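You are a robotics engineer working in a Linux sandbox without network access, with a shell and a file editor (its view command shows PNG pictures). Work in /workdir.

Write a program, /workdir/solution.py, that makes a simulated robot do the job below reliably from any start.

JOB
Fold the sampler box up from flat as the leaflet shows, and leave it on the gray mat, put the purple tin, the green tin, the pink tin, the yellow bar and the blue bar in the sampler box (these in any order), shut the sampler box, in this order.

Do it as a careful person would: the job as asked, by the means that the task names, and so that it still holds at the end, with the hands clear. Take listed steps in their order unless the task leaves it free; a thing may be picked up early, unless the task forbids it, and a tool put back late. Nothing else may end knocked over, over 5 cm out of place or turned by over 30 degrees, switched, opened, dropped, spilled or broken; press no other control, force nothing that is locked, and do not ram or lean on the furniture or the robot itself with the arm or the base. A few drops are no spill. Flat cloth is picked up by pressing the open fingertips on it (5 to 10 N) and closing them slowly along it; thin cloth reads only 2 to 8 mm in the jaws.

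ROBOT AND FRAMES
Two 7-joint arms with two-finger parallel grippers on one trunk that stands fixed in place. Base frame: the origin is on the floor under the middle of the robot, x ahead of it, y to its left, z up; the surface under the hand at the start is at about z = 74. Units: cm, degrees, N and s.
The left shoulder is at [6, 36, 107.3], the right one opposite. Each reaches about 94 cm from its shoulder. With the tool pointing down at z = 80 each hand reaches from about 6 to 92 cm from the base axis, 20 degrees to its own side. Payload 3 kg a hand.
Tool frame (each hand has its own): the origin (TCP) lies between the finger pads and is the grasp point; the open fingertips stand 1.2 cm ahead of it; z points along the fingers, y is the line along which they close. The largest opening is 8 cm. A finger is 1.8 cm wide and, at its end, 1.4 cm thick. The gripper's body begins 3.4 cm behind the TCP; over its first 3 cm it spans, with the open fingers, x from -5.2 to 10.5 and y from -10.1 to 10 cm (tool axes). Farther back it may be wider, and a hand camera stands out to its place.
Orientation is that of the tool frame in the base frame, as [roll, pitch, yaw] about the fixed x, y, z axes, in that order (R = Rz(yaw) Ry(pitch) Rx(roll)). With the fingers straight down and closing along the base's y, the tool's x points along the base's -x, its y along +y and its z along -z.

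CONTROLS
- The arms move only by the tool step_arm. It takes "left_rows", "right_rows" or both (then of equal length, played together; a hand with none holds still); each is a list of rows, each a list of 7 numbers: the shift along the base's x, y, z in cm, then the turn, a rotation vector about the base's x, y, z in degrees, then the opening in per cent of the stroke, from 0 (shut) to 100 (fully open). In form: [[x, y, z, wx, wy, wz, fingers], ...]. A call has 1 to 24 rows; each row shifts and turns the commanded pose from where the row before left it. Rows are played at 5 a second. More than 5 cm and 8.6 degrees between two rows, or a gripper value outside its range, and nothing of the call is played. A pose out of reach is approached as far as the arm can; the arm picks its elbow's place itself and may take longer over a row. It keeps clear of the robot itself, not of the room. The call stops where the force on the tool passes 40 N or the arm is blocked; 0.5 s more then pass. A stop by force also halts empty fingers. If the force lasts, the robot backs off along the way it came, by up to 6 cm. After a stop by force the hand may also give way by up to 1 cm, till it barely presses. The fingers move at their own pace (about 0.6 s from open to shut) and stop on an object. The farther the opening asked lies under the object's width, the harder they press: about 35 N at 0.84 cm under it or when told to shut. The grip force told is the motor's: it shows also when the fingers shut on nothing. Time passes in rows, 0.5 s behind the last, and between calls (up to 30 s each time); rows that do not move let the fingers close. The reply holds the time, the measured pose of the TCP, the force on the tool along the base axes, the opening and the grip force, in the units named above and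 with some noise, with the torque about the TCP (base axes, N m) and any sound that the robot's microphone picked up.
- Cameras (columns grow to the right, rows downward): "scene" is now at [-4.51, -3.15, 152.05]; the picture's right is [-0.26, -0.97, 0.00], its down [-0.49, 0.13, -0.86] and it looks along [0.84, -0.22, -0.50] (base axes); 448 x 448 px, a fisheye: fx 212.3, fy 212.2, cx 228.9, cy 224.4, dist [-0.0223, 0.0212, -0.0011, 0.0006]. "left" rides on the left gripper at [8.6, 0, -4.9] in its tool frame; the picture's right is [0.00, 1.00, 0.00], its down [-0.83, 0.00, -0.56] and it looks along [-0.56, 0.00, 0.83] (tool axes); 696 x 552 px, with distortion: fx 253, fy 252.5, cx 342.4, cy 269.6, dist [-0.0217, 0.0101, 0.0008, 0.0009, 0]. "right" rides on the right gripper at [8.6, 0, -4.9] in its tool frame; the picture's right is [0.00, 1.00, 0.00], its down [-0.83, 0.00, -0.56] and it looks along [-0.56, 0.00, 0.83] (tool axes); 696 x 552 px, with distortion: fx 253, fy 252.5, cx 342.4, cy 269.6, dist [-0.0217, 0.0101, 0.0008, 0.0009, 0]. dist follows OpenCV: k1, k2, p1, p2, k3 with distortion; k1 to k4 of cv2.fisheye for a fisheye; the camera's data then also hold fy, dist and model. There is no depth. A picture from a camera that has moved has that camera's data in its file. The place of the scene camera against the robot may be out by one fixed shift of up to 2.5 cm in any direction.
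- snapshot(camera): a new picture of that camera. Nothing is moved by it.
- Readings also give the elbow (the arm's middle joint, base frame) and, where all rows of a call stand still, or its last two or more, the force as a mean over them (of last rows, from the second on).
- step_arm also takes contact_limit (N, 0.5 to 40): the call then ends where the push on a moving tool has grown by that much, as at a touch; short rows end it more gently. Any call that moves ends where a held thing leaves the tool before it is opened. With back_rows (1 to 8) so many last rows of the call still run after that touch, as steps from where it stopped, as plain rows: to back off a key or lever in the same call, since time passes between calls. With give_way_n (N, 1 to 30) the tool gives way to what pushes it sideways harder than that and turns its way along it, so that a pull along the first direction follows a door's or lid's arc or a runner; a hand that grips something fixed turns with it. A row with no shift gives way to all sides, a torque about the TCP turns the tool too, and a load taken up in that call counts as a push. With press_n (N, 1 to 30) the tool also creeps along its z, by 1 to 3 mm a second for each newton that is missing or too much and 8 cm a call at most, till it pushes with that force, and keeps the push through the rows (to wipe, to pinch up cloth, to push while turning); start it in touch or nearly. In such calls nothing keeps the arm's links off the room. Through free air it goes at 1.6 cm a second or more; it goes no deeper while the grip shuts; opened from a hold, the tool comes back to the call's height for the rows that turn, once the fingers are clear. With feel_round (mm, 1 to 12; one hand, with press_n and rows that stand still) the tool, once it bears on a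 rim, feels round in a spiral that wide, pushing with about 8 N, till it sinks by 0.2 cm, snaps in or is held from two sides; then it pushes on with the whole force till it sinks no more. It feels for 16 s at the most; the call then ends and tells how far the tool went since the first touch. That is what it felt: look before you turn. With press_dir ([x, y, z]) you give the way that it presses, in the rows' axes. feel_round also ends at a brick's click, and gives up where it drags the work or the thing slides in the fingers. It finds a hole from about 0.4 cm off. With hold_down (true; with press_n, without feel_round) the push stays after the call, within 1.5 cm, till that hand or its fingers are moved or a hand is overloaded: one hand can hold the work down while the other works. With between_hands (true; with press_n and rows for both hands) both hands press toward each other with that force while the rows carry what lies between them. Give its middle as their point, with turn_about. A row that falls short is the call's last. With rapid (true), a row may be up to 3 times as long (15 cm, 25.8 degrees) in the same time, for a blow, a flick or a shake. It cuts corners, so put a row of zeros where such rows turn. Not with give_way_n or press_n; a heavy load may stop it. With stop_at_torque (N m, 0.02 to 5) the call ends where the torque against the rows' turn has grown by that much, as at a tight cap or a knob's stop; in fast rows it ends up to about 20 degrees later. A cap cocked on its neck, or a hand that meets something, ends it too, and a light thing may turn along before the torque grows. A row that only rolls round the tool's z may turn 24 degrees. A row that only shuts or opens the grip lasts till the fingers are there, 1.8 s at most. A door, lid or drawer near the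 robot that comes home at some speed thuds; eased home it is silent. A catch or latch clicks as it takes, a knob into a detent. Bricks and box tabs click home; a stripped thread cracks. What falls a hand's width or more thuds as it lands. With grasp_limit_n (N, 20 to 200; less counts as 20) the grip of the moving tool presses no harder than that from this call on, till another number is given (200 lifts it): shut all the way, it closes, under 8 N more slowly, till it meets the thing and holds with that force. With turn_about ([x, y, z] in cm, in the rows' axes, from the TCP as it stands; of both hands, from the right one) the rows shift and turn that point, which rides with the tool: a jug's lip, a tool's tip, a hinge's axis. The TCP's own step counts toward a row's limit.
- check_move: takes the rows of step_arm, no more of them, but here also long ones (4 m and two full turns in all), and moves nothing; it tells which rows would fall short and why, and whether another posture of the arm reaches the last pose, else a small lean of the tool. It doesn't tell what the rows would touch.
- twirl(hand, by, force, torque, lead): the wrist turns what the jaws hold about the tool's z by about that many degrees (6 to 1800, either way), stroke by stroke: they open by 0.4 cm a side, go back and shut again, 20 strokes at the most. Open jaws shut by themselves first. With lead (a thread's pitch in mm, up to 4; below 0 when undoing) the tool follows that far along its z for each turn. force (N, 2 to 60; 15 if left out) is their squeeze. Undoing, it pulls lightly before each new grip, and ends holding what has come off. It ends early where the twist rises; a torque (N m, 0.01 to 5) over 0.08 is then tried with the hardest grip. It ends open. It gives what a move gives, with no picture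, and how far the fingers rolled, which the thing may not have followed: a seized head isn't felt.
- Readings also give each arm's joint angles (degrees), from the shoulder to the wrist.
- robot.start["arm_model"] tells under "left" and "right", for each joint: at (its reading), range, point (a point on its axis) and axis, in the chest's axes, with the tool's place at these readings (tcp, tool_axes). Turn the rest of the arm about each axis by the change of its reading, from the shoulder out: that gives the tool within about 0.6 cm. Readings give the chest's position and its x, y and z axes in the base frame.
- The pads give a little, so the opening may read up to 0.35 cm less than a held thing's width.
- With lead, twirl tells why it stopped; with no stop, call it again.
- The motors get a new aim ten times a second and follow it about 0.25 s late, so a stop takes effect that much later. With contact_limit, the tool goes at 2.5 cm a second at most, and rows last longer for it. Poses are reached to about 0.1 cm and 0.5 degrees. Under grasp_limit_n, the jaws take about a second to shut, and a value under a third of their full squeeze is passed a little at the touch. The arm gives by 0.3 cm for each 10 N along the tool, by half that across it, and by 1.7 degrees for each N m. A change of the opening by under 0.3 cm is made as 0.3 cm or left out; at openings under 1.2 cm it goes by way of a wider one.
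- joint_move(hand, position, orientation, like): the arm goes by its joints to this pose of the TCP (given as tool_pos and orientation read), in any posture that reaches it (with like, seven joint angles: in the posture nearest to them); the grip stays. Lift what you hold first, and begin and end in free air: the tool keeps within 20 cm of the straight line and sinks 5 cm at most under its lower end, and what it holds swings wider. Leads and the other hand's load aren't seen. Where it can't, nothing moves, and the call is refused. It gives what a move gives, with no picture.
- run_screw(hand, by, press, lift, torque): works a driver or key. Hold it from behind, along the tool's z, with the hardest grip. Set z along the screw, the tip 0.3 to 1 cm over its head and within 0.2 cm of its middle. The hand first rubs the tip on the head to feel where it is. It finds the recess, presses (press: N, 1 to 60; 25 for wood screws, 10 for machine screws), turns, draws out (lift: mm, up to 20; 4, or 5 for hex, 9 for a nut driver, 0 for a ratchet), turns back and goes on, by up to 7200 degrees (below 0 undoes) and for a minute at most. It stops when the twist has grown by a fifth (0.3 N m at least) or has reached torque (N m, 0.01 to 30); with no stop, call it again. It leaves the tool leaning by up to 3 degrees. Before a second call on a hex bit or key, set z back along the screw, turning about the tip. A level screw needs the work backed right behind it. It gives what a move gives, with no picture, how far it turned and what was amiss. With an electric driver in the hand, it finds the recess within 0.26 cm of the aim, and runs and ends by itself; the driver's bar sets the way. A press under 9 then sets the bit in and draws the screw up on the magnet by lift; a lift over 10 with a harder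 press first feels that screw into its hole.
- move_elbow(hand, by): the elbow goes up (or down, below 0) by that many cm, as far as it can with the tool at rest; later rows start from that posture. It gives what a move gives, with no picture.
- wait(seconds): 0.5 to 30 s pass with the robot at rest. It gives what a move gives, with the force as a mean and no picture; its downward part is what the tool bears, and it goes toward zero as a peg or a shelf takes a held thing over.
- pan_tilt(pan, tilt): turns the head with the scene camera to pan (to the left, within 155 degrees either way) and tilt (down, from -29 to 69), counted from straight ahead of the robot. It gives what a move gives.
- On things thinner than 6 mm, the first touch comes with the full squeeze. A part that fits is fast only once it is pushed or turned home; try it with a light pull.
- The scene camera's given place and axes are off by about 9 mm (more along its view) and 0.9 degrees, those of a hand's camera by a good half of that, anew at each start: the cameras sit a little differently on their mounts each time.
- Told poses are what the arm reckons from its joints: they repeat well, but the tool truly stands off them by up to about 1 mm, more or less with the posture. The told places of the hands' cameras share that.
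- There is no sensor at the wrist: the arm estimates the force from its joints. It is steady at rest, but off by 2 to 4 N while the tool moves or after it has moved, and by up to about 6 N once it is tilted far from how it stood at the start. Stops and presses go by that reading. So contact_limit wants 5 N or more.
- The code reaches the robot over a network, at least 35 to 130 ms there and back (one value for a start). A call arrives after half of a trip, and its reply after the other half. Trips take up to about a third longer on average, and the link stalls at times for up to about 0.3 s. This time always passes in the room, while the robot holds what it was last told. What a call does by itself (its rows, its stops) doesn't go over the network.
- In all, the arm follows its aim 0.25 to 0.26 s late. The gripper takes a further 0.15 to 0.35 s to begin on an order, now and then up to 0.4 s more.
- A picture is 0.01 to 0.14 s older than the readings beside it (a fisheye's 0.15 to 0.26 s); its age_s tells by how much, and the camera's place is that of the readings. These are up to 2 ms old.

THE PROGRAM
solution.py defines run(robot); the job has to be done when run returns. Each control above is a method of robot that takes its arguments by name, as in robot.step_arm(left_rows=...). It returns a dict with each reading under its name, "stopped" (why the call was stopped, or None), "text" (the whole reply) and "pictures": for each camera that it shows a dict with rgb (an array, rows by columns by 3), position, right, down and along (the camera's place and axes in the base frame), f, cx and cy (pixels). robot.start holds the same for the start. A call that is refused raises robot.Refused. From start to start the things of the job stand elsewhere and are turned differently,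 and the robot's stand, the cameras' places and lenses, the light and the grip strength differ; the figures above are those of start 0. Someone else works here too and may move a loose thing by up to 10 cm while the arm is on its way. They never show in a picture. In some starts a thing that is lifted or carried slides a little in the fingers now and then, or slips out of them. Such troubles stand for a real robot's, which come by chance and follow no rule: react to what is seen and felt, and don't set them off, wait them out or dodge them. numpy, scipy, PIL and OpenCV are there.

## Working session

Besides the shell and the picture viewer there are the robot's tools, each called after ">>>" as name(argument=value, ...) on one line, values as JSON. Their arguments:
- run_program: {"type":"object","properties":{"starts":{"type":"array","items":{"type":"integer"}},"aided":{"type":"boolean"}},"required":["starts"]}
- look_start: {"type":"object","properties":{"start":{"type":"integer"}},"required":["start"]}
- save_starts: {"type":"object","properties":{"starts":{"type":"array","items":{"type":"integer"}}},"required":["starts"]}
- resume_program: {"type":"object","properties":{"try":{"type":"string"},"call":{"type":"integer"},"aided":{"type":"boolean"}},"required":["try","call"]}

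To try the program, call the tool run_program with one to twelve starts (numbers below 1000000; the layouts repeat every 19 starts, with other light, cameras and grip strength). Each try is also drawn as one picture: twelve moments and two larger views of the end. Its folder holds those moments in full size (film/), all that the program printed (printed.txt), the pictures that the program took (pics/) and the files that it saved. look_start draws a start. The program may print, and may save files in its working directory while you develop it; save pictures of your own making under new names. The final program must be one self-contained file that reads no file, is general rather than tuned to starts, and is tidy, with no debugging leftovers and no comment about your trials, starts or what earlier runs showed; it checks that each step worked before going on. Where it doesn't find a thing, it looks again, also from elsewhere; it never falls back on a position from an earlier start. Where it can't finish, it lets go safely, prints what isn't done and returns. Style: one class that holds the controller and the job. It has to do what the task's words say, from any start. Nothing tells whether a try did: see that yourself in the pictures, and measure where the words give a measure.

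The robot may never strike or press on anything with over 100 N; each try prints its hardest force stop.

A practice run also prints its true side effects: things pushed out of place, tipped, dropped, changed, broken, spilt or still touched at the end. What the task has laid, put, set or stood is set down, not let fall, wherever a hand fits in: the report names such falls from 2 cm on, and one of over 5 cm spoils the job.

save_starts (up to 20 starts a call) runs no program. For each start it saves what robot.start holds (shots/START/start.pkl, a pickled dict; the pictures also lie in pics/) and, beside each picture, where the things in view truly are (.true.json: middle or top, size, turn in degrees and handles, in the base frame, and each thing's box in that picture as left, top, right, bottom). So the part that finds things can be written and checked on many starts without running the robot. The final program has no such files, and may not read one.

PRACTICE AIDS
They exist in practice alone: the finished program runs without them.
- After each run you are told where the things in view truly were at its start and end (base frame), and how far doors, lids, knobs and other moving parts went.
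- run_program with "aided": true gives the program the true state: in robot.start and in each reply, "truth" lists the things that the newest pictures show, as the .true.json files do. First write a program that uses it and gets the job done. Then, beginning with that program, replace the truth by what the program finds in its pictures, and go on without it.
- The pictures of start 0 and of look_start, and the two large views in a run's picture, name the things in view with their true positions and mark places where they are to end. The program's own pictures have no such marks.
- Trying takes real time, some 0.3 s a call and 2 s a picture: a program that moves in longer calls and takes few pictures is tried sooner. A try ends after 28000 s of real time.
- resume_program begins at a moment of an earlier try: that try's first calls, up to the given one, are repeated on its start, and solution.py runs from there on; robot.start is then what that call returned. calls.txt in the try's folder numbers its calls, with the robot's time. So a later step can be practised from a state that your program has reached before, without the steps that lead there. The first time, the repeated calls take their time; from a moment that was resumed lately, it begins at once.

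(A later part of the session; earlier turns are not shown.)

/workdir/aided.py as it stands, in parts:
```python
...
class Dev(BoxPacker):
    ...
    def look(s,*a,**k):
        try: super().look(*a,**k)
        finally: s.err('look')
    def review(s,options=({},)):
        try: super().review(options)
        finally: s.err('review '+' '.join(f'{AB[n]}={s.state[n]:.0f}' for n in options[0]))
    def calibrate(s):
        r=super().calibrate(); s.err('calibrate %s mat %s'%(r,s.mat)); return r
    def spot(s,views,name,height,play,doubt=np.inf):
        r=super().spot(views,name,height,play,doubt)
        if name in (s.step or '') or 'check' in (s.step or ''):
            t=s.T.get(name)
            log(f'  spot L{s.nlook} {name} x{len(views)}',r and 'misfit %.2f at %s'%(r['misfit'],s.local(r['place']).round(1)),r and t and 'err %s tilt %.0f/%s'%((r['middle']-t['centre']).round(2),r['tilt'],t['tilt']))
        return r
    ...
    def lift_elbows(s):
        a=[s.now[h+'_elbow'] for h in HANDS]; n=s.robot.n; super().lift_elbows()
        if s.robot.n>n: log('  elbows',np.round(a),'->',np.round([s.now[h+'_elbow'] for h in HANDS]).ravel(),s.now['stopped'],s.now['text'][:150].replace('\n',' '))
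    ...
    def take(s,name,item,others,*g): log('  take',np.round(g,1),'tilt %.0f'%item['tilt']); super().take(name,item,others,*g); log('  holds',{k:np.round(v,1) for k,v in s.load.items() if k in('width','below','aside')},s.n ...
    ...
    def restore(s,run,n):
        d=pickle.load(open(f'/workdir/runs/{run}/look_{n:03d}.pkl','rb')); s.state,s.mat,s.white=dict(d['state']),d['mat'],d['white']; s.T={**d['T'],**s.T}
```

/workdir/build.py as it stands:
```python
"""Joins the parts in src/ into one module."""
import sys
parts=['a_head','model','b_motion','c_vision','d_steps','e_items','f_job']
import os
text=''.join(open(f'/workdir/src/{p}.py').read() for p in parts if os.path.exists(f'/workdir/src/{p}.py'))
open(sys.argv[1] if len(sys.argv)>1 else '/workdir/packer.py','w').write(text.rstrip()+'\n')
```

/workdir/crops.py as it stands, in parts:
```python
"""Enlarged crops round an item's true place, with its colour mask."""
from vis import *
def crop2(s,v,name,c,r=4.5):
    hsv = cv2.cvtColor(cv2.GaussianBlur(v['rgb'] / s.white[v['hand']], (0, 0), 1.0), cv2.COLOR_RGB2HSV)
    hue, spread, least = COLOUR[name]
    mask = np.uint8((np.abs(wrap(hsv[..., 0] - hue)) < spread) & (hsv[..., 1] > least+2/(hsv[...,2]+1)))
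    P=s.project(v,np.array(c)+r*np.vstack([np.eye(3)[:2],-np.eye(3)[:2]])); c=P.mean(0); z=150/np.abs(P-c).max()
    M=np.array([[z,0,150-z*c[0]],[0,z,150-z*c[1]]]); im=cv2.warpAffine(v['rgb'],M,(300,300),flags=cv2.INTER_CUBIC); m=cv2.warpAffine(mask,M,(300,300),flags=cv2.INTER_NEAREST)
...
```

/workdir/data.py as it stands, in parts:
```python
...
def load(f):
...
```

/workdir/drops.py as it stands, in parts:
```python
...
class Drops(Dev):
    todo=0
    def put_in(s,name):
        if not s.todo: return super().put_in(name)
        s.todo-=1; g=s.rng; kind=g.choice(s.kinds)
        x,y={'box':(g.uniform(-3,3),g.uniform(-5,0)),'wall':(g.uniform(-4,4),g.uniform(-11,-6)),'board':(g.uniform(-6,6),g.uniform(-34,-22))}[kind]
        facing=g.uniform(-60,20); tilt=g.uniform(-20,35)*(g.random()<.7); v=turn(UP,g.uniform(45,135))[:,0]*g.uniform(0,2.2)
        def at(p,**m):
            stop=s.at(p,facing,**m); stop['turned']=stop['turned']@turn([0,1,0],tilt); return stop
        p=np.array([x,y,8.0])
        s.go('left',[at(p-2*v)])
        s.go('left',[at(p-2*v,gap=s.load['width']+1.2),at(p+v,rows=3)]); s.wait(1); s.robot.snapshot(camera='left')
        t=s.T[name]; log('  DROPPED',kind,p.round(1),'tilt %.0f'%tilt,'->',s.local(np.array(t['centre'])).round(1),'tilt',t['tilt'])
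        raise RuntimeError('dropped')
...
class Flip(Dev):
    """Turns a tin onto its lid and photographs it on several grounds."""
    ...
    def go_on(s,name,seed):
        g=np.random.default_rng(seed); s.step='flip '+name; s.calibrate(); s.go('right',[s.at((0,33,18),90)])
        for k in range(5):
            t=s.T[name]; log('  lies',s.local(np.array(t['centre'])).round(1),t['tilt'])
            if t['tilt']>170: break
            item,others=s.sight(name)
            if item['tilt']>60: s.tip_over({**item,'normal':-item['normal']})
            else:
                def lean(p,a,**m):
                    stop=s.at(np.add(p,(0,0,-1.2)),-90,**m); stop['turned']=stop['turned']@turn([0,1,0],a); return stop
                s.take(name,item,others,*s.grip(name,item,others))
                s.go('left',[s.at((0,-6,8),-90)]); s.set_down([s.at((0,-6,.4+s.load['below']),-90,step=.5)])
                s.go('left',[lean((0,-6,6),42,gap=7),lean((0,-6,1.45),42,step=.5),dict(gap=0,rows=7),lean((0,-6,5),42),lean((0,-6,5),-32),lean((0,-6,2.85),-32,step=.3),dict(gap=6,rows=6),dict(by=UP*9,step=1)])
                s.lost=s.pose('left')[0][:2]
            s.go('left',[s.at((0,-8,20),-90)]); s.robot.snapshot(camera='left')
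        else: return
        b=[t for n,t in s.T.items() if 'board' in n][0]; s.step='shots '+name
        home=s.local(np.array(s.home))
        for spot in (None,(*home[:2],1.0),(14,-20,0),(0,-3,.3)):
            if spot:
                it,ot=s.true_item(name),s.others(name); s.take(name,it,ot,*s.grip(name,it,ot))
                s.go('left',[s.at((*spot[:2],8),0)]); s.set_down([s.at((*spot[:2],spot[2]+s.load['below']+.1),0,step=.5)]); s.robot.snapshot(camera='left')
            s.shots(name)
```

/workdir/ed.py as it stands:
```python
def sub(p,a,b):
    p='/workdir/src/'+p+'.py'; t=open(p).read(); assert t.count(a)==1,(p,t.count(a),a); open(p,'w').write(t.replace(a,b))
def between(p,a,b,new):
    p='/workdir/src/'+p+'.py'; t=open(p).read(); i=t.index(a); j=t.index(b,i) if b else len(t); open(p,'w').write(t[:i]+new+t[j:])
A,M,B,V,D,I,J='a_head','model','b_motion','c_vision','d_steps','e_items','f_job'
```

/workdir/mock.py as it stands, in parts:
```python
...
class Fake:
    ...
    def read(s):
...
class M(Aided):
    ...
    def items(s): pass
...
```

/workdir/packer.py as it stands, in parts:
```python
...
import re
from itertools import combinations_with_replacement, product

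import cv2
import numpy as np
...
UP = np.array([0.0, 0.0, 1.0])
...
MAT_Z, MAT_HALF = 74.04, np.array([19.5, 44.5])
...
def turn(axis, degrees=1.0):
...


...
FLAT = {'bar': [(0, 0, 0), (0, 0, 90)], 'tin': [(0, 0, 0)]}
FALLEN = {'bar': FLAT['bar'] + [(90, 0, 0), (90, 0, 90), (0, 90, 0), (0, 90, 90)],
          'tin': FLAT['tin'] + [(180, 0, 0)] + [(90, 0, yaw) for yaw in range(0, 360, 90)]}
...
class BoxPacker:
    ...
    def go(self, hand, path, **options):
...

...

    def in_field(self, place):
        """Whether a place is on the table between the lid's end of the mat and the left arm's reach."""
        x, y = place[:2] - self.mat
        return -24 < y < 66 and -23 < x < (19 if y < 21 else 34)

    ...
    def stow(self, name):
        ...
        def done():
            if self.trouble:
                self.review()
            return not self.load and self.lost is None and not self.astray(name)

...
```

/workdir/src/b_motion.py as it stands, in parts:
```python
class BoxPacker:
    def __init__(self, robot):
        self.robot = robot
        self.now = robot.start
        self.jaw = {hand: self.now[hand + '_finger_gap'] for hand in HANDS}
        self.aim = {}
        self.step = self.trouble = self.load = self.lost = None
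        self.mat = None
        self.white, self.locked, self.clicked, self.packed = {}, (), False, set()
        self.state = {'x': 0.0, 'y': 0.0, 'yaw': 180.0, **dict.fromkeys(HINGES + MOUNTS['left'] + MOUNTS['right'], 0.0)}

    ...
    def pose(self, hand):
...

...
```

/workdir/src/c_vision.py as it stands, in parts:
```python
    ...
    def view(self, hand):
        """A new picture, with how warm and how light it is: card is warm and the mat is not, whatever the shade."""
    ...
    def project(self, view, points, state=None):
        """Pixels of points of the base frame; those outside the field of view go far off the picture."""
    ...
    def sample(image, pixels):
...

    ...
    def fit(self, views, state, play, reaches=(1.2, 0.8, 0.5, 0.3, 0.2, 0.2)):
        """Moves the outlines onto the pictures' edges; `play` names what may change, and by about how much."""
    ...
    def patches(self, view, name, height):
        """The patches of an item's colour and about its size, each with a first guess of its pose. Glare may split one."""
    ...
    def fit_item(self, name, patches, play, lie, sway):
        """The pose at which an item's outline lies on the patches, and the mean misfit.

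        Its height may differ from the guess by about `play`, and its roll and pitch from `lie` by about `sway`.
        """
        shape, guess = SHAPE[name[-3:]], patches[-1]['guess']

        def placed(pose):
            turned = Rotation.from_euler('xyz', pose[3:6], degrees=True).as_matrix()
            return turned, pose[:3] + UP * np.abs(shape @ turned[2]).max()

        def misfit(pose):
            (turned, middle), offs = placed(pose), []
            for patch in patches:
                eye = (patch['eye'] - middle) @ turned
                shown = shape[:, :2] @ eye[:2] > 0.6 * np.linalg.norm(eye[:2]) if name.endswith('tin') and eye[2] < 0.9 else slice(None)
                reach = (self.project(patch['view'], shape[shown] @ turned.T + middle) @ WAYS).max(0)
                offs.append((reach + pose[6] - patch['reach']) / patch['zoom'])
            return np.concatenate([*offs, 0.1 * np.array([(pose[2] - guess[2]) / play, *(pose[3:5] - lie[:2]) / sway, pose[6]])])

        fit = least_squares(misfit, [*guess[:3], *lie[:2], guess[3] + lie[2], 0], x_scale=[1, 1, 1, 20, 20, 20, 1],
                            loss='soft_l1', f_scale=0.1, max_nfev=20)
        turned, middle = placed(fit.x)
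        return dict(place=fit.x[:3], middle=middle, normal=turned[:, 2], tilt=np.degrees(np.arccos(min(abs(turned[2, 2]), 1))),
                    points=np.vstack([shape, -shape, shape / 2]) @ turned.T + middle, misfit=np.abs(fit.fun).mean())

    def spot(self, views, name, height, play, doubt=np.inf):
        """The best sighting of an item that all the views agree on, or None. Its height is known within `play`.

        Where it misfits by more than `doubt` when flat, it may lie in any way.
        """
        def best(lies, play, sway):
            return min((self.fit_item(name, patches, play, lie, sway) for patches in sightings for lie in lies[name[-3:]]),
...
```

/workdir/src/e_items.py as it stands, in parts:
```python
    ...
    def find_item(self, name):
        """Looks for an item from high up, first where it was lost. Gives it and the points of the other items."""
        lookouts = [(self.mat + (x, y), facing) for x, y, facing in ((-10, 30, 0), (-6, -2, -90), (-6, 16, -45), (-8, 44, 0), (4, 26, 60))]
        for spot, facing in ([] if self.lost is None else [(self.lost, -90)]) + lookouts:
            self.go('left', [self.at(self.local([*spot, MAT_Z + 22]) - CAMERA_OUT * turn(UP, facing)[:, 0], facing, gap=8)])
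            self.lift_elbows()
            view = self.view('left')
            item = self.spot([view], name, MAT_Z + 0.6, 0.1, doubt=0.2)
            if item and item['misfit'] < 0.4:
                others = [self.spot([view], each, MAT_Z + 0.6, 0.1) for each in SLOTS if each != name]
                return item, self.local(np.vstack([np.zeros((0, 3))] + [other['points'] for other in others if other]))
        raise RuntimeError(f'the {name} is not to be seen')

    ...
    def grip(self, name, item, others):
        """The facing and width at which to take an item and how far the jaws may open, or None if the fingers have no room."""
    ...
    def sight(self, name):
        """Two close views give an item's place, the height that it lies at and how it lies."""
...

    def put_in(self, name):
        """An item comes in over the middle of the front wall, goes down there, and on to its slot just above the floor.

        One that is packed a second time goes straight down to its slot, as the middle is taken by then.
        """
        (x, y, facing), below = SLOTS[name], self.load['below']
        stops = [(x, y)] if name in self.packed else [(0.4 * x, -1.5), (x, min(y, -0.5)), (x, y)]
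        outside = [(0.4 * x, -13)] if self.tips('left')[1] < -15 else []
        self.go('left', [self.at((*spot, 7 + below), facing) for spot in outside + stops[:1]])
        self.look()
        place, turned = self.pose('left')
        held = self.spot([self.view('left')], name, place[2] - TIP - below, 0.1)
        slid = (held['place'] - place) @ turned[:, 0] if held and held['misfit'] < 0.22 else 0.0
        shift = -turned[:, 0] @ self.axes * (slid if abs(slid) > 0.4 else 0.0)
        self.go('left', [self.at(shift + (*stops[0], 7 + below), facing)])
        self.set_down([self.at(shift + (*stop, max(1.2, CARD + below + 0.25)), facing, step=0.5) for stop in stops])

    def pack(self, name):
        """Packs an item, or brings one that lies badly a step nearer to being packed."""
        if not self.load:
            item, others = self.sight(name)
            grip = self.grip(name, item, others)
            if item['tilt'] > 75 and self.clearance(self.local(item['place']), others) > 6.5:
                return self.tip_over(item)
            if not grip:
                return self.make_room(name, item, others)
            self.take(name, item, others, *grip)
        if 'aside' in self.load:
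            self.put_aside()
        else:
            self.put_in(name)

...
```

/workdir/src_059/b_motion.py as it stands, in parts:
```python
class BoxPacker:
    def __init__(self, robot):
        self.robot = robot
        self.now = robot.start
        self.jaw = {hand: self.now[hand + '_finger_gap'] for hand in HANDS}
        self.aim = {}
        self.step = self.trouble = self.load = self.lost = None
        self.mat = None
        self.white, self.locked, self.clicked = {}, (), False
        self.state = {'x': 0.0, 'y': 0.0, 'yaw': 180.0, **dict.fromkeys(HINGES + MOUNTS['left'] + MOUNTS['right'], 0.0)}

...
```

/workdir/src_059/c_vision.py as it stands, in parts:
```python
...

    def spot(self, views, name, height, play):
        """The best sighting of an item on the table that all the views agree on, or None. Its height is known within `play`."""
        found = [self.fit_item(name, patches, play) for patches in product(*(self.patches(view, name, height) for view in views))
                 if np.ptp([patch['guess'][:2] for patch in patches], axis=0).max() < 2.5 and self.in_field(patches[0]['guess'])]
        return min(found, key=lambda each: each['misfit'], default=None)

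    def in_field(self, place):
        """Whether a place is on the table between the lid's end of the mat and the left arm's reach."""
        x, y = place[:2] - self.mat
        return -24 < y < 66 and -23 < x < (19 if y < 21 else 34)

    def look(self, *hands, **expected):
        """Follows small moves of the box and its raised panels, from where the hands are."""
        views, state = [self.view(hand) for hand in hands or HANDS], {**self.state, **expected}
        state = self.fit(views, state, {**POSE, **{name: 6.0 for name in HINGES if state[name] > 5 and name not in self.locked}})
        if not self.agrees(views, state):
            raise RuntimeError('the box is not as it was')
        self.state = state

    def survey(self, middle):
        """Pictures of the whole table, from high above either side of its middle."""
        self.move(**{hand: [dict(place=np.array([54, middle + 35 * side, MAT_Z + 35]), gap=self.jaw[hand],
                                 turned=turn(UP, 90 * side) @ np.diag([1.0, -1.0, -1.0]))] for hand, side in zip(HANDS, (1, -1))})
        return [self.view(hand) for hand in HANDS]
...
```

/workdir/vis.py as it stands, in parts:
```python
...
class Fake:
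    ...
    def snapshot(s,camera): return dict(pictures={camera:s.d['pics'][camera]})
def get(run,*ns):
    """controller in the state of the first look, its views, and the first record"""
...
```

>>> run_program(starts=[2,3,8], aided=true)

```text
start 2: the program crashed; ended at 155 s after 83 calls; force stops 0; side effects: none; picture: runs/063_start2/film.png
truly, at the start (base frame, cm): sampler box middle [63.7, -1.6, 74.2], turned 172.0 degrees; gray mat top [62.1, -1.0, 74.0], turned -90.0 degrees; purple tin middle [74.1, 40.3, 75.9], turned -54.0 degrees; sampler box inside top [63.7, -1.7, 74.3], turned 172.0 degrees; green tin middle [66.8, 34.9, 75.9], turned -54.0 degrees; pink tin middle [59.6, 29.6, 75.9], turned -54.0 degrees; yellow bar middle [66.4, 44.0, 75.9], turned -54.0 degrees; blue bar middle [58.3, 38.1, 75.9], turned -54.0 degrees; sampler box back wall middle [62.4, -11.7, 74.2], turned to -0.0 degrees (shut 90.0, open 0.0); sampler box left back ear middle [74.0, -13.2, 74.2], turned to 0.0 degrees (shut 90.0, open 0.0); sampler box lid middle [61.1, -21.3, 74.2], turned to 0.0 degrees (shut 90.0, open 0.0); sampler box left lid wing middle [71.7, -23.1, 74.2], turned to 0.0 degrees (shut 90.0, open 0.0); sampler box left side middle [75.4, -3.1, 74.2], turned to -0.0 degrees (shut 90.0, open 0.0); sampler box right back ear middle [50.8, -10.1, 74.2], turned to 0.0 degrees (shut 90.0, open 0.0); box leaflet middle [90.1, -1.0, 87.3], turned -90.0 degrees; sampler box right lid wing middle [50.4, -20.3, 74.2], turned to 0.0 degrees (shut 90.0, open 0.0)
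truly, at the end (base frame, cm): sampler box middle [63.9, -1.6, 74.2], turned 172.0 degrees; gray mat top [62.1, -1.0, 74.0], turned -90.0 degrees; purple tin middle [74.1, 40.3, 75.9], turned -54.0 degrees; sampler box inside top [63.9, -1.7, 74.3], turned 172.0 degrees; green tin middle [63.6, 7.4, 75.2], turned -151.0 degrees; pink tin middle [59.6, 29.6, 75.9], turned -54.0 degrees; yellow bar middle [66.4, 44.0, 75.9], turned -54.0 degrees; blue bar middle [58.3, 38.1, 75.9], turned -54.0 degrees; sampler box front wall middle [65.3, 8.5, 74.2], turned to -0.0 degrees (shut 90.0, open 0.0); sampler box wall top middle [65.7, 11.4, 74.2], turned to 0.1 degrees (shut 90.0, open 0.0); sampler box inner wall middle [66.1, 14.2, 74.2], turned to 0.1 degrees (shut 90.0, open 0.0); sampler box right front ear middle [53.6, 10.1, 74.2], turned to 0.0 degrees (shut 90.0, open 0.0); sampler box left front ear middle [76.9, 6.9, 74.2], turned to 0.0 degrees (shut 90.0, open 0.0); sampler box right side middle [52.2, 0.0, 74.2], turned to 0.0 degrees (shut 90.0, open 0.0); sampler box left side middle [75.5, -3.2, 74.2], turned to 0.0 degrees (shut 90.0, open 0.0); sampler box lid flap middle [59.9, -30.6, 74.2], turned to 0.0 degrees (shut 90.0, open 0.0)
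truly, parts that move: sampler box back wall turns from 90 (shut) to 0 (open) degrees: -0 at the start, -0 to -0 on the way, 0 at the end; sampler box left back ear turns from 90 (shut) to 0 (open) degrees: 0 at the start, 0 to 0 on the way, 0 at the end; sampler box lid turns from 90 (shut) to 0 (open) degrees: 0 at the start, 0 to 0 on the way, 0 at the end; sampler box left lid wing turns from 90 (shut) to 0 (open) degrees: 0 at the start, 0 to 0 on the way, 0 at the end; sampler box left side turns from 90 (shut) to 0 (open) degrees: -0 at the start, -0 to -0 on the way, 0 at the end; sampler box right back ear turns from 90 (shut) to 0 (open) degrees: 0 at the start, 0 to 0 on the way, 0 at the end; sampler box right lid wing turns from 90 (shut) to 0 (open) degrees: 0 at the start, 0 to 0 on the way, 0 at the end; sampler box lid flap turns from 90 (shut) to 0 (open) degrees: 0 at the start, 0 to 0 on the way, 0 at the end
Traceback (most recent call last):
  File "solution.py", line 9, in run
    s.go_on(name,k)
    ~~~~~~~^^^^^^^^
  File "/workdir/drops.py", line 58, in go_on
    it,ot=s.true_item(name),s.others(name); s.take(name,it,ot,*s.grip(name,it,ot))
                                            ~~~~~~^^^^^^^^^^^^^^^^^^^^^^^^^^^^^^^^
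TypeError: Value after * must be an iterable, not NoneType

start 3: the program ran to its end; ended at 181 s after 91 calls; force stops 0; side effects: none; picture: runs/063_start3/film.png
truly, at the start (base frame, cm): sampler box middle [52.3, -12.8, 74.2], turned -179.0 degrees; gray mat top [52.1, -6.0, 74.0], turned -90.0 degrees; purple tin middle [62.1, 22.3, 75.9], turned -172.0 degrees; sampler box inside top [52.3, -12.9, 74.3], turned -179.0 degrees; green tin middle [60.9, 31.2, 75.9], turned -172.0 degrees; pink tin middle [59.6, 40.1, 75.9], turned -172.0 degrees; yellow bar middle [69.1, 27.3, 75.9], turned -172.0 degrees; blue bar middle [67.7, 37.2, 75.9], turned -172.0 degrees; box leaflet middle [80.1, -6.0, 87.3], turned -90.0 degrees; sampler box left side middle [64.0, -12.6, 74.2], turned to -0.0 degrees (shut 90.0, open 0.0); sampler box left back ear middle [64.2, -22.7, 74.2], turned to 0.0 degrees (shut 90.0, open 0.0); sampler box left front ear middle [63.8, -2.4, 74.2], turned to -0.0 degrees (shut 90.0, open 0.0); cream prep board middle [64.5, 31.7, 74.5], turned -172.0 degrees; sampler box back wall middle [52.5, -23.0, 74.2], turned to -0.0 degrees (shut 90.0, open 0.0); sampler box left lid wing middle [63.4, -32.9, 74.2], turned to 0.0 degrees (shut 90.0, open 0.0); sampler box front wall middle [52.1, -2.6, 74.2], turned to -0.0 degrees (shut 90.0, open 0.0)
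truly, at the end (base frame, cm): sampler box middle [52.9, -12.9, 74.2], turned -180.0 degrees; gray mat top [52.1, -6.0, 74.0], turned -90.0 degrees; purple tin middle [62.1, 22.3, 75.9], turned -172.0 degrees; sampler box inside top [52.9, -13.1, 74.3], turned -180.0 degrees; green tin middle [53.6, -14.8, 76.4], turned -88.0 degrees; pink tin middle [59.6, 40.1, 75.9], turned -172.0 degrees; yellow bar middle [69.1, 27.3, 75.9], turned -172.0 degrees; blue bar middle [67.7, 37.2, 75.9], turned -172.0 degrees; sampler box lid flap middle [53.0, -42.2, 74.2], turned to 0.0 degrees (shut 90.0, open 0.0); sampler box front wall middle [52.8, -2.7, 74.2], turned to 0.0 degrees (shut 90.0, open 0.0); sampler box wall top middle [52.8, 0.2, 74.2], turned to -0.0 degrees (shut 90.0, open 0.0); sampler box inner wall middle [52.8, 3.1, 74.2], turned to -0.0 degrees (shut 90.0, open 0.0); sampler box lid middle [53.0, -32.9, 74.2], turned to -0.0 degrees (shut 90.0, open 0.0); sampler box right front ear middle [41.1, -2.8, 74.2], turned to 0.0 degrees (shut 90.0, open 0.0); sampler box left front ear middle [64.5, -2.7, 74.2], turned to 0.0 degrees (shut 90.0, open 0.0); sampler box right side middle [41.1, -13.0, 74.2], turned to 0.0 degrees (shut 90.0, open 0.0)
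truly, parts that move: sampler box left side turns from 90 (shut) to 0 (open) degrees: -0 at the start, -0 to -0 on the way, 0 at the end; sampler box left back ear turns from 90 (shut) to 0 (open) degrees: 0 at the start, 0 to 0 on the way, 0 at the end; sampler box left front ear turns from 90 (shut) to 0 (open) degrees: -0 at the start, -0 to -0 on the way, 0 at the end; sampler box back wall turns from 90 (shut) to 0 (open) degrees: -0 at the start, -0 to -0 on the way, 0 at the end; sampler box left lid wing turns from 90 (shut) to 0 (open) degrees: 0 at the start, 0 to 0 on the way, 0 at the end; sampler box front wall turns from 90 (shut) to 0 (open) degrees: -0 at the start, -0 to -0 on the way, 0 at the end; sampler box lid flap turns from 90 (shut) to 0 (open) degrees: 0 at the start, 0 to 0 on the way, 0 at the end; sampler box lid turns from 90 (shut) to 0 (open) degrees: 0 at the start, 0 to 0 on the way, -0 at the end

start 8: the program ran to its end; ended at 186 s after 92 calls; force stops 0; side effects: none; picture: runs/063_start8/film.png
truly, at the start (base frame, cm): sampler box middle [58.5, -7.8, 74.2], turned 174.0 degrees; gray mat top [57.1, -6.0, 74.0], turned -90.0 degrees; purple tin middle [58.8, 23.8, 75.9], turned -125.0 degrees; sampler box inside top [58.5, -7.9, 74.3], turned 174.0 degrees; green tin middle [51.4, 29.0, 75.9], turned -125.0 degrees; pink tin middle [44.1, 34.1, 75.9], turned -125.0 degrees; yellow bar middle [59.9, 32.3, 75.9], turned -125.0 degrees; blue bar middle [51.7, 38.0, 75.9], turned -125.0 degrees; cream prep board middle [53.6, 32.0, 74.5], turned -125.0 degrees; sampler box back wall middle [57.3, -17.9, 74.2], turned to -0.0 degrees (shut 90.0, open 0.0); sampler box right side middle [46.8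, -6.4, 74.2], turned to -0.0 degrees (shut 90.0, open 0.0); sampler box right back ear middle [45.7, -16.5, 74.2], turned to 0.0 degrees (shut 90.0, open 0.0); sampler box left side middle [70.2, -9.1, 74.2], turned to -0.0 degrees (shut 90.0, open 0.0); sampler box front wall middle [59.6, 2.4, 74.2], turned to -0.0 degrees (shut 90.0, open 0.0); sampler box left back ear middle [69.0, -19.2, 74.2], turned to 0.0 degrees (shut 90.0, open 0.0); sampler box lid middle [56.2, -27.6, 74.2], turned to 0.0 degrees (shut 90.0, open 0.0)
truly, at the end (base frame, cm): sampler box middle [58.7, -7.8, 74.2], turned 173.0 degrees; gray mat top [57.1, -6.0, 74.0], turned -90.0 degrees; purple tin middle [59.3, -1.9, 76.4], turned 173.0 degrees; sampler box inside top [58.7, -7.9, 74.3], turned 173.0 degrees; green tin middle [51.4, 29.0, 75.9], turned -125.0 degrees; pink tin middle [44.1, 34.1, 75.9], turned -125.0 degrees; yellow bar middle [59.9, 32.3, 75.9], turned -125.0 degrees; blue bar middle [51.7, 38.0, 75.9], turned -125.0 degrees; sampler box lid flap middle [55.2, -36.9, 74.2], turned to 0.0 degrees (shut 90.0, open 0.0); sampler box front wall middle [59.9, 2.3, 74.2], turned to 0.0 degrees (shut 90.0, open 0.0); sampler box wall top middle [60.2, 5.2, 74.2], turned to -0.0 degrees (shut 90.0, open 0.0); sampler box inner wall middle [60.6, 8.1, 74.2], turned to -0.0 degrees (shut 90.0, open 0.0); sampler box lid middle [56.3, -27.6, 74.2], turned to -0.0 degrees (shut 90.0, open 0.0); sampler box right front ear middle [48.2, 3.7, 74.2], turned to 0.0 degrees (shut 90.0, open 0.0); sampler box left front ear middle [71.5, 0.9, 74.2], turned to 0.0 degrees (shut 90.0, open 0.0); sampler box right lid wing middle [45.6, -26.7, 74.2], turned to 0.0 degrees (shut 90.0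, open 0.0)
truly, parts that move: sampler box back wall turns from 90 (shut) to 0 (open) degrees: -0 at the start, -0 to -0 on the way, 0 at the end; sampler box right side turns from 90 (shut) to 0 (open) degrees: -0 at the start, -0 to -0 on the way, 0 at the end; sampler box right back ear turns from 90 (shut) to 0 (open) degrees: 0 at the start, 0 to 0 on the way, 0 at the end; sampler box left side turns from 90 (shut) to 0 (open) degrees: -0 at the start, -0 to -0 on the way, 0 at the end; sampler box front wall turns from 90 (shut) to 0 (open) degrees: -0 at the start, -0 to -0 on the way, 0 at the end; sampler box left back ear turns from 90 (shut) to 0 (open) degrees: 0 at the start, 0 to 0 on the way, 0 at the end; sampler box lid turns from 90 (shut) to 0 (open) degrees: 0 at the start, 0 to 0 on the way, -0 at the end; sampler box lid flap turns from 90 (shut) to 0 (open) degrees: 0 at the start, 0 to 0 on the way, 0 at the end
```

```bash
cd /workdir && for r in runs/063*; do echo $r; grep "lies\|STOP" $r/trace.txt | cut -c1-60 | tr '\n' ';'; echo; ls $r/look* | wc -l; done
```

```text
runs/063_start2
  lies [  1.8 -36.6   1.9] 0;  lies [ 1.2 -6.   2.4] 90;  lies [ 1.  -3.4  1.2] 0;  lies [ 1.2 -6.1  2.4] 90;  lies [ 1.3 -8.9  1.2] 180;
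24
runs/063_start3
  lies [ -9.5 -43.8   1.9] 0;  lies [-1.2 -6.1  2.4] 90;  lies [-1.2 -3.5  1.2] 0;  lies [ 1.2 -6.   2.4] 90;  lies [ 1.1 -3.3  1.2] 0;  STOP t=174 #88 stopped in row 14 (left hand): the held thi;
23
runs/063_start8
  lies [  3.2 -31.6   1.9] 0;  lies [ 0.1 -6.   2.4] 90;  lies [ 0.3 -3.4  1.2] 0;  lies [ 1.2 -6.1  2.4] 90;  lies [ 0.9 -3.4  1.2] 0;
23
```

```bash
cd /workdir && grep -h "spot.*x2\|stroke" runs/063*/trace.txt | cut -c1-130; python3 crops.py 063_start8 "purple tin" 13 14 15 20 21 22; cp pics/c.png pics/c1.png; python3 crops.py 063_start2 "green tin" 21 22 23 24; python3 -c "
import cv2,numpy as np
cv2.imwrite('pics/c.png',np.vstack([cv2.imread('pics/c1.png'),cv2.imread('pics/c.png')]))"
```

```text
  spot L11 green tin x2 misfit 0.04 at [  1.9 -36.6   1.1] err [-0.08  0.02  0.17] tilt 0/0
  spot L14 green tin x2 misfit 0.07 at [ 1.2 -6.7  0.2] err [0.07 0.75 0.02] tilt 86/90
  stroke [ 1.4 -9.4  3.6] -86 [-0.3  4.   0.8] tip
  spot L17 green tin x2 misfit 0.04 at [ 1.  -3.3  0.4] err [ 0.02 -0.06  0.1 ] tilt 0/0
  spot L20 green tin x2 misfit 0.07 at [ 1.4 -6.   0.6] err [-0.21 -0.07  0.42] tilt 87/90
  stroke [ 1.2 -3.3  3.9] -86 [ 0.3 -4.   0.8] tip
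  spot L11 green tin x2 misfit 0.04 at [ -9.4 -43.8   0.9] err [-0.12 -0.04 -0.01] tilt 0/0
  spot L14 green tin x2 misfit 0.08 at [-1.  -6.9  0.5] err [-0.23  0.75  0.27] tilt 89/90
  stroke [-0.8 -9.6  3.8] -87 [-0.2  4.   0.8] tip
  spot L17 green tin x2 misfit 0.03 at [-1.1 -3.5  0.3] err [-0.08  0.03  0.03] tilt 0/0
  spot L20 green tin x2 misfit 0.07 at [ 1.3 -6.8  0.3] err [-0.11  0.72  0.14] tilt 86/90
  stroke [ 1.6 -9.5  3.7] -85 [-0.4  4.   0.8] tip
  spot L23 green tin x2 misfit 0.03 at [ 1.2 -3.3  0.5] err [-0.16 -0.07  0.23] tilt 0/0
  spot L11 purple tin x2 misfit 0.04 at [  3.2 -31.4   1. ] err [-0.01 -0.14  0.02] tilt 0/0
  spot L14 purple tin x2 misfit 0.09 at [-0.  -6.6  0.2] err [ 0.2   0.58 -0.02] tilt 89/90
  stroke [ 0.1 -9.3  3.5] -87 [-0.2  4.   0.8] tip
  spot L17 purple tin x2 misfit 0.03 at [ 0.3 -3.2  0.3] err [-0.03 -0.19  0.02] tilt 0/0
  spot L20 purple tin x2 misfit 0.08 at [ 1.1 -6.7  0.1] err [ 0.22  0.59 -0.09] tilt 86/90
  stroke [ 1.3 -9.4  3.5] -84 [-0.4  4.   0.8] tip
  spot L23 purple tin x2 misfit 0.03 at [ 1.  -3.4  0.2] err [-0.06 -0.06 -0.01] tilt 0/0
```

View /workdir/pics/c.png

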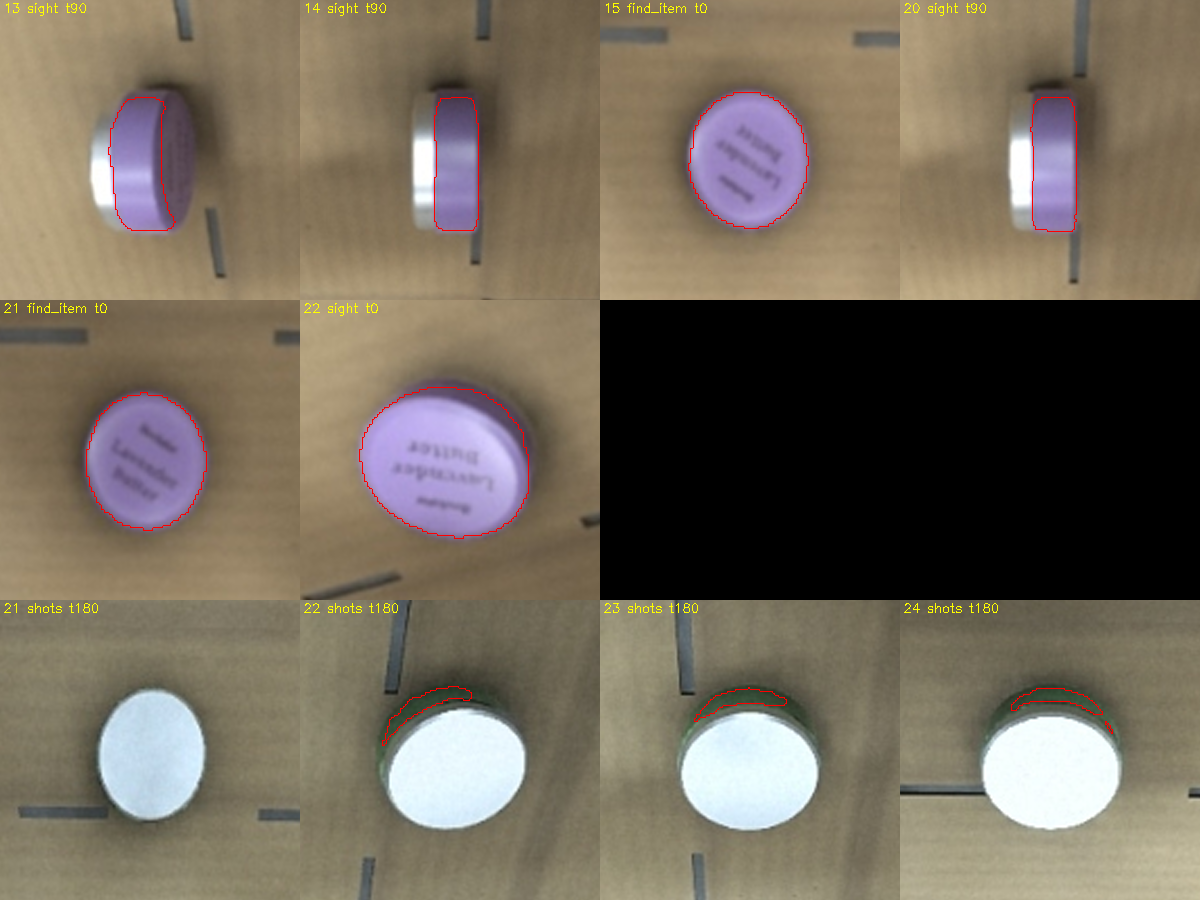

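```bash
cd /workdir && python3 - <<'E'
from ed import *
sub(V,'''        return dict(place=fit.x[:3], middle=middle, normal=turned[:, 2], tilt=np.degrees(np.arccos(min(abs(turned[2, 2]), 1))),
                    points=np.vstack([shape, -shape, shape / 2]) @ turned.T + middle, misfit=np.abs(fit.fun).mean())
''','''        return dict(place=fit.x[:3], middle=middle, normal=turned[:, 2], tilt=np.degrees(np.arccos(min(abs(turned[2, 2]), 1))),
                    points=np.vstack([shape, -shape, shape / 2]) @ turned.T + middle, misfit=np.abs(fit.fun).mean())

    def shine(self, view, item):
        """How light the picture is where a tin on its rim shows bare metal. This tells its underside from its lid."""
        rim = np.array([turn(item['normal'], angle) @ UP for angle in range(-20, 61, 10)])
        rim = np.vstack([rim, 2 * UP * rim[:, 2:] - rim]) * 2 + item['middle'] - 0.55 * item['normal']
        return self.sample(view['tone'], self.project(view, rim[None]))[0, :, 1].mean()
''')
E
sed -i 's/rim = np.array(\[turn(item\[.normal.\], angle) @ UP for angle in range(-20, 61, 10)\])/rim = item['"'middle'"'] - 0.55 * item['"'normal'"'] + [turn(item['"'normal'"'], angle) @ UP * 2 for angle in range(-50, 51, 10)]/; /rim = np.vstack(\[rim, 2/d' src/c_vision.py && python3 build.py && cat > t_shine.py <<'E'
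from vis import *
for run,name,L in(('063_start2','green tin',(14,20)),('063_start3','green tin',(14,20)),('063_start8','purple tin',(14,20)),('059_start65','purple tin',(120,122,124))):
  for n in L:
    s,V,d=get(run,n-1,n); t=d['T'][name]
    P=[p for p in product(*(s.patches(v,name,MAT_Z+.6) for v in V))]
    F=sorted((s.fit_item(name,p,1.0,l,15) for p in P for l in FALLEN['tin']),key=lambda f:f['misfit'])
    print(run,n,' | '.join('m%.3f sh%.2f t%.0f e%.2f'%(f['misfit'],s.shine(V[-1],f),f['tilt'],np.linalg.norm((f['middle']-t['centre'])[:2])) for f in F[:5]))
E
python3 t_shine.py
```

```text
063_start2 14 m0.067 sh5.72 t85 e0.77 | m0.071 sh6.27 t87 e0.28 | m0.073 sh5.71 t86 e0.76 | m0.086 sh6.28 t88 e0.27 | m0.090 sh6.20 t84 e0.26
063_start2 20 m0.072 sh5.73 t89 e0.72 | m0.081 sh6.30 t88 e0.26 | m0.091 sh5.73 t87 e0.64 | m0.091 sh6.24 t87 e0.31 | m0.119 sh6.00 t72 e0.40
063_start3 14 m0.082 sh5.77 t85 e0.83 | m0.089 sh5.78 t84 e0.86 | m0.105 sh6.19 t87 e0.35 | m0.118 sh5.73 t84 e0.68 | m0.127 sh6.06 t78 e0.33
063_start3 20 m0.079 sh5.72 t84 e0.76 | m0.089 sh6.31 t88 e0.35 | m0.092 sh6.32 t87 e0.34 | m0.096 sh6.18 t86 e0.40 | m0.103 sh6.15 t85 e0.41
063_start8 14 m0.089 sh5.65 t90 e0.58 | m0.107 sh6.13 t86 e0.35 | m0.118 sh5.65 t85 e0.53 | m0.119 sh6.08 t84 e0.35 | m0.124 sh5.64 t83 e0.54
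063_start8 20 m0.074 sh5.70 t87 e0.61 | m0.092 sh6.31 t89 e0.31 | m0.104 sh5.70 t84 e0.47 | m0.127 sh5.93 t72 e0.64 | m0.131 sh5.92 t65 e0.69
059_start65 120 m0.060 sh6.21 t86 e0.09 | m0.082 sh6.21 t88 e0.08 | m0.104 sh6.00 t84 e0.85 | m0.114 sh5.99 t84 e0.83 | m0.120 sh6.00 t81 e0.92
059_start65 122 m0.062 sh6.25 t89 e0.15 | m0.087 sh6.00 t86 e0.80 | m0.095 sh6.24 t86 e0.20 | m0.103 sh6.00 t86 e0.80 | m0.119 sh6.00 t90 e0.75
059_start65 124 m0.061 sh6.15 t90 e0.17 | m0.080 sh6.15 t89 e0.14 | m0.083 sh5.91 t86 e0.79 | m0.094 sh5.91 t87 e0.78 | m0.095 sh5.92 t84 e0.82
```

```bash
cd /workdir && python3 - <<'E'
from ed import *
between(V,"    def spot(","    def in_field(",'''    def spot(self, views, name, height, play):
        """The best sighting of an item that all the views agree on, or None. Its height is known within `play`.

        One that has fallen may lie in any way, and a tin may then show only its bare underside.
        """
        def fits(colour, lies, play, sway):
            return [self.fit_item(name, patches, play, lie, sway)
                    for patches in product(*(self.patches(view, colour, height) for view in views)) for lie in lies[name[-3:]]
                    if np.ptp([patch['guess'][:2] for patch in patches], axis=0).max() < 3 and self.in_field(patches[0]['guess'])]

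        def best(found):
            return min(found, key=itemgetter('misfit'), default=None)

        flat, tin = best(fits(name, FLAT, play, 0.3)), name.endswith('tin')
        if name not in self.fallen or flat and flat['misfit'] < 0.12:
            return flat
        found = fits(name, FALLEN, 1.0, 15)
        fallen = best(found)
        if tin and fallen and fallen['tilt'] > 70:
            fallen = max((each for each in found if each['misfit'] < fallen['misfit'] + 0.04), key=lambda each: self.shine(views[-1], each))
        return fallen if fallen and fallen['misfit'] < 0.6 * flat['misfit'] else flat

''')
sub(A,"from itertools import combinations_with_replacement, product\n","from itertools import combinations_with_replacement, product\nfrom operator import itemgetter\n")
sub(B,"self.clicked, self.packed = {}, (), False, set()","self.clicked = {}, (), False\n        self.packed, self.fallen = set(), set()")
t=open('src/e_items.py').read()
import re
t=re.sub(r", doubt=0\.\d+","",t)
t=t.replace("if held and held['misfit'] < 0.22 else 0.0","if held and held['misfit'] < 0.22 and held['tilt'] < 12 else 0.0")
t=t.replace("    def put_in(self, name):","    def put_in(self, name, look):").replace("""stops[:1]])
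        self.look()""","""stops[:1]])
        if look:
            self.look('left')""").replace("""            self.lift_elbows()
            self.look()""","""            self.lift_elbows()
            self.look('left')""").replace("""        if not self.load:
            item, others = self.sight(name)""","""        fetch = not self.load
        if fetch:
            item, others = self.sight(name)""").replace("self.put_in(name)","self.put_in(name, look=fetch)")
open('src/e_items.py','w').write(t)
sub(J,"""            if self.trouble:
                self.review()""","""            if self.trouble:
                self.fallen.add(name)
                self.review()""")
t=open('aided.py').read().replace("play,doubt=np.inf)","play)").replace("play,doubt)","play)"); open('aided.py','w').write(t)
t=open('drops.py').read()
t=t.replace("def put_in(s,name):","def put_in(s,name,look):").replace("super().put_in(name)","super().put_in(name,look)")
t=t.replace("s.calibrate(); s.go('right',[s.at((0,33,18),90)])","s.fallen.add(name)")
t=t.replace("s.take(name,it,ot,*s.grip(name,it,ot))","s.take(name,it,ot,0,4.2,6.6)")
t=t.replace("b=[t for n,t in s.T.items() if 'board' in n][0]; s.step","s.step").replace("(14,-20,0),(0,-3,.3))","(12,-20,0),(0,-3,.3))")
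open('drops.py','w').write(t)
E
python3 build.py; cat > solution.py <<'E'
import sys
sys.path.insert(0,'/workdir')
from drops import *
def run(robot):
    s=Flip(robot); p=s.pose('right')[0]
    for run,name,n,home in(('063_start2','green tin',24,[66.8,34.9,75.9]),('063_start3','green tin',23,[60.9,31.2,75.9]),('063_start8','purple tin',23,[58.8,23.8,75.9])):
        if np.linalg.norm(pickle.load(open(f'/workdir/runs/{run}/look_{n:03d}.pkl','rb'))['now']['right_tool_pos']-p)<1: break
    s.restore(run,n); s.home=home; s.lost=s.pose('left')[0][:2]
    s.go('left',[s.at((0,-8,20),-90,gap=8)]); s.robot.snapshot(camera='left')
    s.go_on(name,0)
E
```

```text
(no output)
```

>>> resume_program(try="063_start2", call=83, aided=true)

```text
start 2: the program ran to its end; ended at 258 s after 58 calls; force stops 0; side effects: none; picture: runs/064_start2/film.png
truly, at the start (base frame, cm): sampler box middle [63.7, -1.6, 74.2], turned 172.0 degrees; gray mat top [62.1, -1.0, 74.0], turned -90.0 degrees; purple tin middle [74.1, 40.3, 75.9], turned -54.0 degrees; sampler box inside top [63.7, -1.7, 74.3], turned 172.0 degrees; green tin middle [66.8, 34.9, 75.9], turned -54.0 degrees; pink tin middle [59.6, 29.6, 75.9], turned -54.0 degrees; yellow bar middle [66.4, 44.0, 75.9], turned -54.0 degrees; blue bar middle [58.3, 38.1, 75.9], turned -54.0 degrees; sampler box back wall middle [62.4, -11.7, 74.2], turned to -0.0 degrees (shut 90.0, open 0.0); sampler box left back ear middle [74.0, -13.2, 74.2], turned to 0.0 degrees (shut 90.0, open 0.0); sampler box lid middle [61.1, -21.3, 74.2], turned to 0.0 degrees (shut 90.0, open 0.0); sampler box left lid wing middle [71.7, -23.1, 74.2], turned to 0.0 degrees (shut 90.0, open 0.0); sampler box left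 side middle [75.4, -3.1, 74.2], turned to -0.0 degrees (shut 90.0, open 0.0); sampler box right back ear middle [50.8, -10.1, 74.2], turned to 0.0 degrees (shut 90.0, open 0.0); box leaflet middle [90.1, -1.0, 87.3], turned -90.0 degrees; sampler box right lid wing middle [50.4, -20.3, 74.2], turned to 0.0 degrees (shut 90.0, open 0.0)
truly, at the end (base frame, cm): sampler box middle [63.9, -1.6, 74.2], turned 172.0 degrees; gray mat top [62.1, -1.0, 74.0], turned -90.0 degrees; purple tin middle [74.1, 40.3, 75.9], turned -54.0 degrees; sampler box inside top [63.9, -1.7, 74.3], turned 172.0 degrees; green tin middle [64.0, 1.5, 75.2], turned -152.0 degrees; pink tin middle [59.6, 29.6, 75.9], turned -54.0 degrees; yellow bar middle [66.4, 44.0, 75.9], turned -54.0 degrees; blue bar middle [58.3, 38.1, 75.9], turned -54.0 degrees; sampler box front wall middle [65.3, 8.5, 74.2], turned to 0.0 degrees (shut 90.0, open 0.0); sampler box wall top middle [65.7, 11.4, 74.2], turned to 0.1 degrees (shut 90.0, open 0.0); sampler box right side middle [52.2, 0.0, 74.2], turned to 0.0 degrees (shut 90.0, open 0.0); sampler box left side middle [75.5, -3.2, 74.2], turned to 0.0 degrees (shut 90.0, open 0.0); sampler box inner wall middle [66.1, 14.2, 74.2], turned to 0.1 degrees (shut 90.0, open 0.0); sampler box right front ear middle [53.6, 10.1, 74.2], turned to 0.0 degrees (shut 90.0, open 0.0); sampler box back wall middle [62.5, -11.7, 74.2], turned to 0.0 degrees (shut 90.0, open 0.0); sampler box left front ear middle [76.9, 6.9, 74.2], turned to 0.0 degrees (shut 90.0, open 0.0)
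truly, parts that move: sampler box back wall turns from 90 (shut) to 0 (open) degrees: -0 at the start, -0 to -0 on the way, 0 at the end; sampler box left back ear turns from 90 (shut) to 0 (open) degrees: 0 at the start, 0 to 0 on the way, 0 at the end; sampler box lid turns from 90 (shut) to 0 (open) degrees: 0 at the start, 0 to 0 on the way, -0 at the end; sampler box left lid wing turns from 90 (shut) to 0 (open) degrees: 0 at the start, 0 to 0 on the way, 0 at the end; sampler box left side turns from 90 (shut) to 0 (open) degrees: -0 at the start, -0 to -0 on the way, 0 at the end; sampler box right back ear turns from 90 (shut) to 0 (open) degrees: 0 at the start, 0 to 0 on the way, 0 at the end; sampler box right lid wing turns from 90 (shut) to 0 (open) degrees: 0 at the start, 0 to 0 on the way, 0 at the end; sampler box lid flap turns from 90 (shut) to 0 (open) degrees: 0 at the start, 0 to 0 on the way, 0 at the end
```

>>> resume_program(try="063_start3", call=91, aided=true)

```text
start 3: the program crashed; ended at 283 s after 58 calls; force stops 0; side effects: none; picture: runs/065_start3/film.png
truly, at the start (base frame, cm): sampler box middle [52.3, -12.8, 74.2], turned -179.0 degrees; gray mat top [52.1, -6.0, 74.0], turned -90.0 degrees; purple tin middle [62.1, 22.3, 75.9], turned -172.0 degrees; sampler box inside top [52.3, -12.9, 74.3], turned -179.0 degrees; green tin middle [60.9, 31.2, 75.9], turned -172.0 degrees; pink tin middle [59.6, 40.1, 75.9], turned -172.0 degrees; yellow bar middle [69.1, 27.3, 75.9], turned -172.0 degrees; blue bar middle [67.7, 37.2, 75.9], turned -172.0 degrees; box leaflet middle [80.1, -6.0, 87.3], turned -90.0 degrees; sampler box left side middle [64.0, -12.6, 74.2], turned to -0.0 degrees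 (shut 90.0, open 0.0); sampler box left back ear middle [64.2, -22.7, 74.2], turned to 0.0 degrees (shut 90.0, open 0.0); sampler box left front ear middle [63.8, -2.4, 74.2], turned to -0.0 degrees (shut 90.0, open 0.0); cream prep board middle [64.5, 31.7, 74.5], turned -172.0 degrees; sampler box back wall middle [52.5, -23.0, 74.2], turned to -0.0 degrees (shut 90.0, open 0.0); sampler box left lid wing middle [63.4, -32.9, 74.2], turned to 0.0 degrees (shut 90.0, open 0.0); sampler box front wall middle [52.1, -2.6, 74.2], turned to -0.0 degrees (shut 90.0, open 0.0)
truly, at the end (base frame, cm): sampler box middle [52.9, -12.9, 74.2], turned -180.0 degrees; gray mat top [52.1, -6.0, 74.0], turned -90.0 degrees; purple tin middle [62.1, 22.3, 75.9], turned -172.0 degrees; sampler box inside top [52.9, -13.1, 74.3], turned -180.0 degrees; green tin middle [39.6, 9.6, 74.9], turned -138.0 degrees; pink tin middle [59.6, 40.1, 75.9], turned -172.0 degrees; yellow bar middle [69.1, 27.3, 75.9], turned -172.0 degrees; blue bar middle [67.7, 37.2, 75.9], turned -172.0 degrees; sampler box right front ear middle [41.1, -2.8, 74.2], turned to 0.0 degrees (shut 90.0, open 0.0); sampler box inner wall middle [52.8, 3.1, 74.2], turned to -0.0 degrees (shut 90.0, open 0.0); sampler box wall top middle [52.8, 0.2, 74.2], turned to -0.0 degrees (shut 90.0, open 0.0); sampler box front wall middle [52.8, -2.7, 74.2], turned to 0.0 degrees (shut 90.0, open 0.0); sampler box lid flap middle [53.0, -42.2, 74.2], turned to 0.0 degrees (shut 90.0, open 0.0); sampler box right side middle [41.1, -13.0, 74.2], turned to 0.0 degrees (shut 90.0, open 0.0); sampler box lid middle [53.0, -32.9, 74.2], turned to -0.0 degrees (shut 90.0, open 0.0); sampler box right lid wing middle [42.2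, -33.3, 74.2], turned to 0.0 degrees (shut 90.0, open 0.0)
truly, parts that move: sampler box left side turns from 90 (shut) to 0 (open) degrees: -0 at the start, -0 to -0 on the way, 0 at the end; sampler box left back ear turns from 90 (shut) to 0 (open) degrees: 0 at the start, 0 to 0 on the way, 0 at the end; sampler box left front ear turns from 90 (shut) to 0 (open) degrees: -0 at the start, -0 to -0 on the way, 0 at the end; sampler box back wall turns from 90 (shut) to 0 (open) degrees: -0 at the start, -0 to -0 on the way, 0 at the end; sampler box left lid wing turns from 90 (shut) to 0 (open) degrees: 0 at the start, 0 to 0 on the way, 0 at the end; sampler box front wall turns from 90 (shut) to 0 (open) degrees: -0 at the start, -0 to -0 on the way, 0 at the end; sampler box lid flap turns from 90 (shut) to 0 (open) degrees: 0 at the start, 0 to 0 on the way, 0 at the end; sampler box lid turns from 90 (shut) to 0 (open) degrees: 0 at the start, 0 to 0 on the way, -0 at the end
Traceback (most recent call last):
  File "solution.py", line 10, in run
    s.go_on(name,0)
    ~~~~~~~^^^^^^^^
  File "/workdir/drops.py", line 58, in go_on
    it,ot=s.true_item(name),s.others(name); s.take(name,it,ot,0,4.2,6.6)
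                                            ~~~~~~^^^^^^^^^^^^^^^^^^^^^^
  File "/workdir/aided.py", line 104, in take
    def take(s,name,item,others,*g): log('  take',np.round(g,1),'tilt %.0f'%item['tilt']); super().take(name,item,others,*g); log('  holds',{k:np.round(v,1) for k,v in s.load.items() if k in('width','below','aside')},s.now['left_finger_gap'])
                                                                                           ~~~~~~~~~~~~^^^^^^^^^^^^^^^^^^^^^
  File "/workdir/packer.py", line 1000, in take
    self.go('left', [self.at((x, y, 7 + self.load['below']), facing, step=2)])
    ~~~~~~~^^^^^^^^^^^^^^^^^^^^^^^^^^^^^^^^^^^^^^^^^^^^^^^^^^^^^^^^^^^^^^^^^^^
  File "/workdir/packer.py", line 258, in go
    self.move(**{hand: path}, **options)
    ~~~~~~~~~^^^^^^^^^^^^^^^^^^^^^^^^^^^
  File "/workdir/packer.py", line 255, in move
    raise RuntimeError(self.now['stopped'] or 'a pose is out of reach')
RuntimeError: stopped in row 4 (left hand): the held thing left the tool; the commanded pose is now the measured one
```

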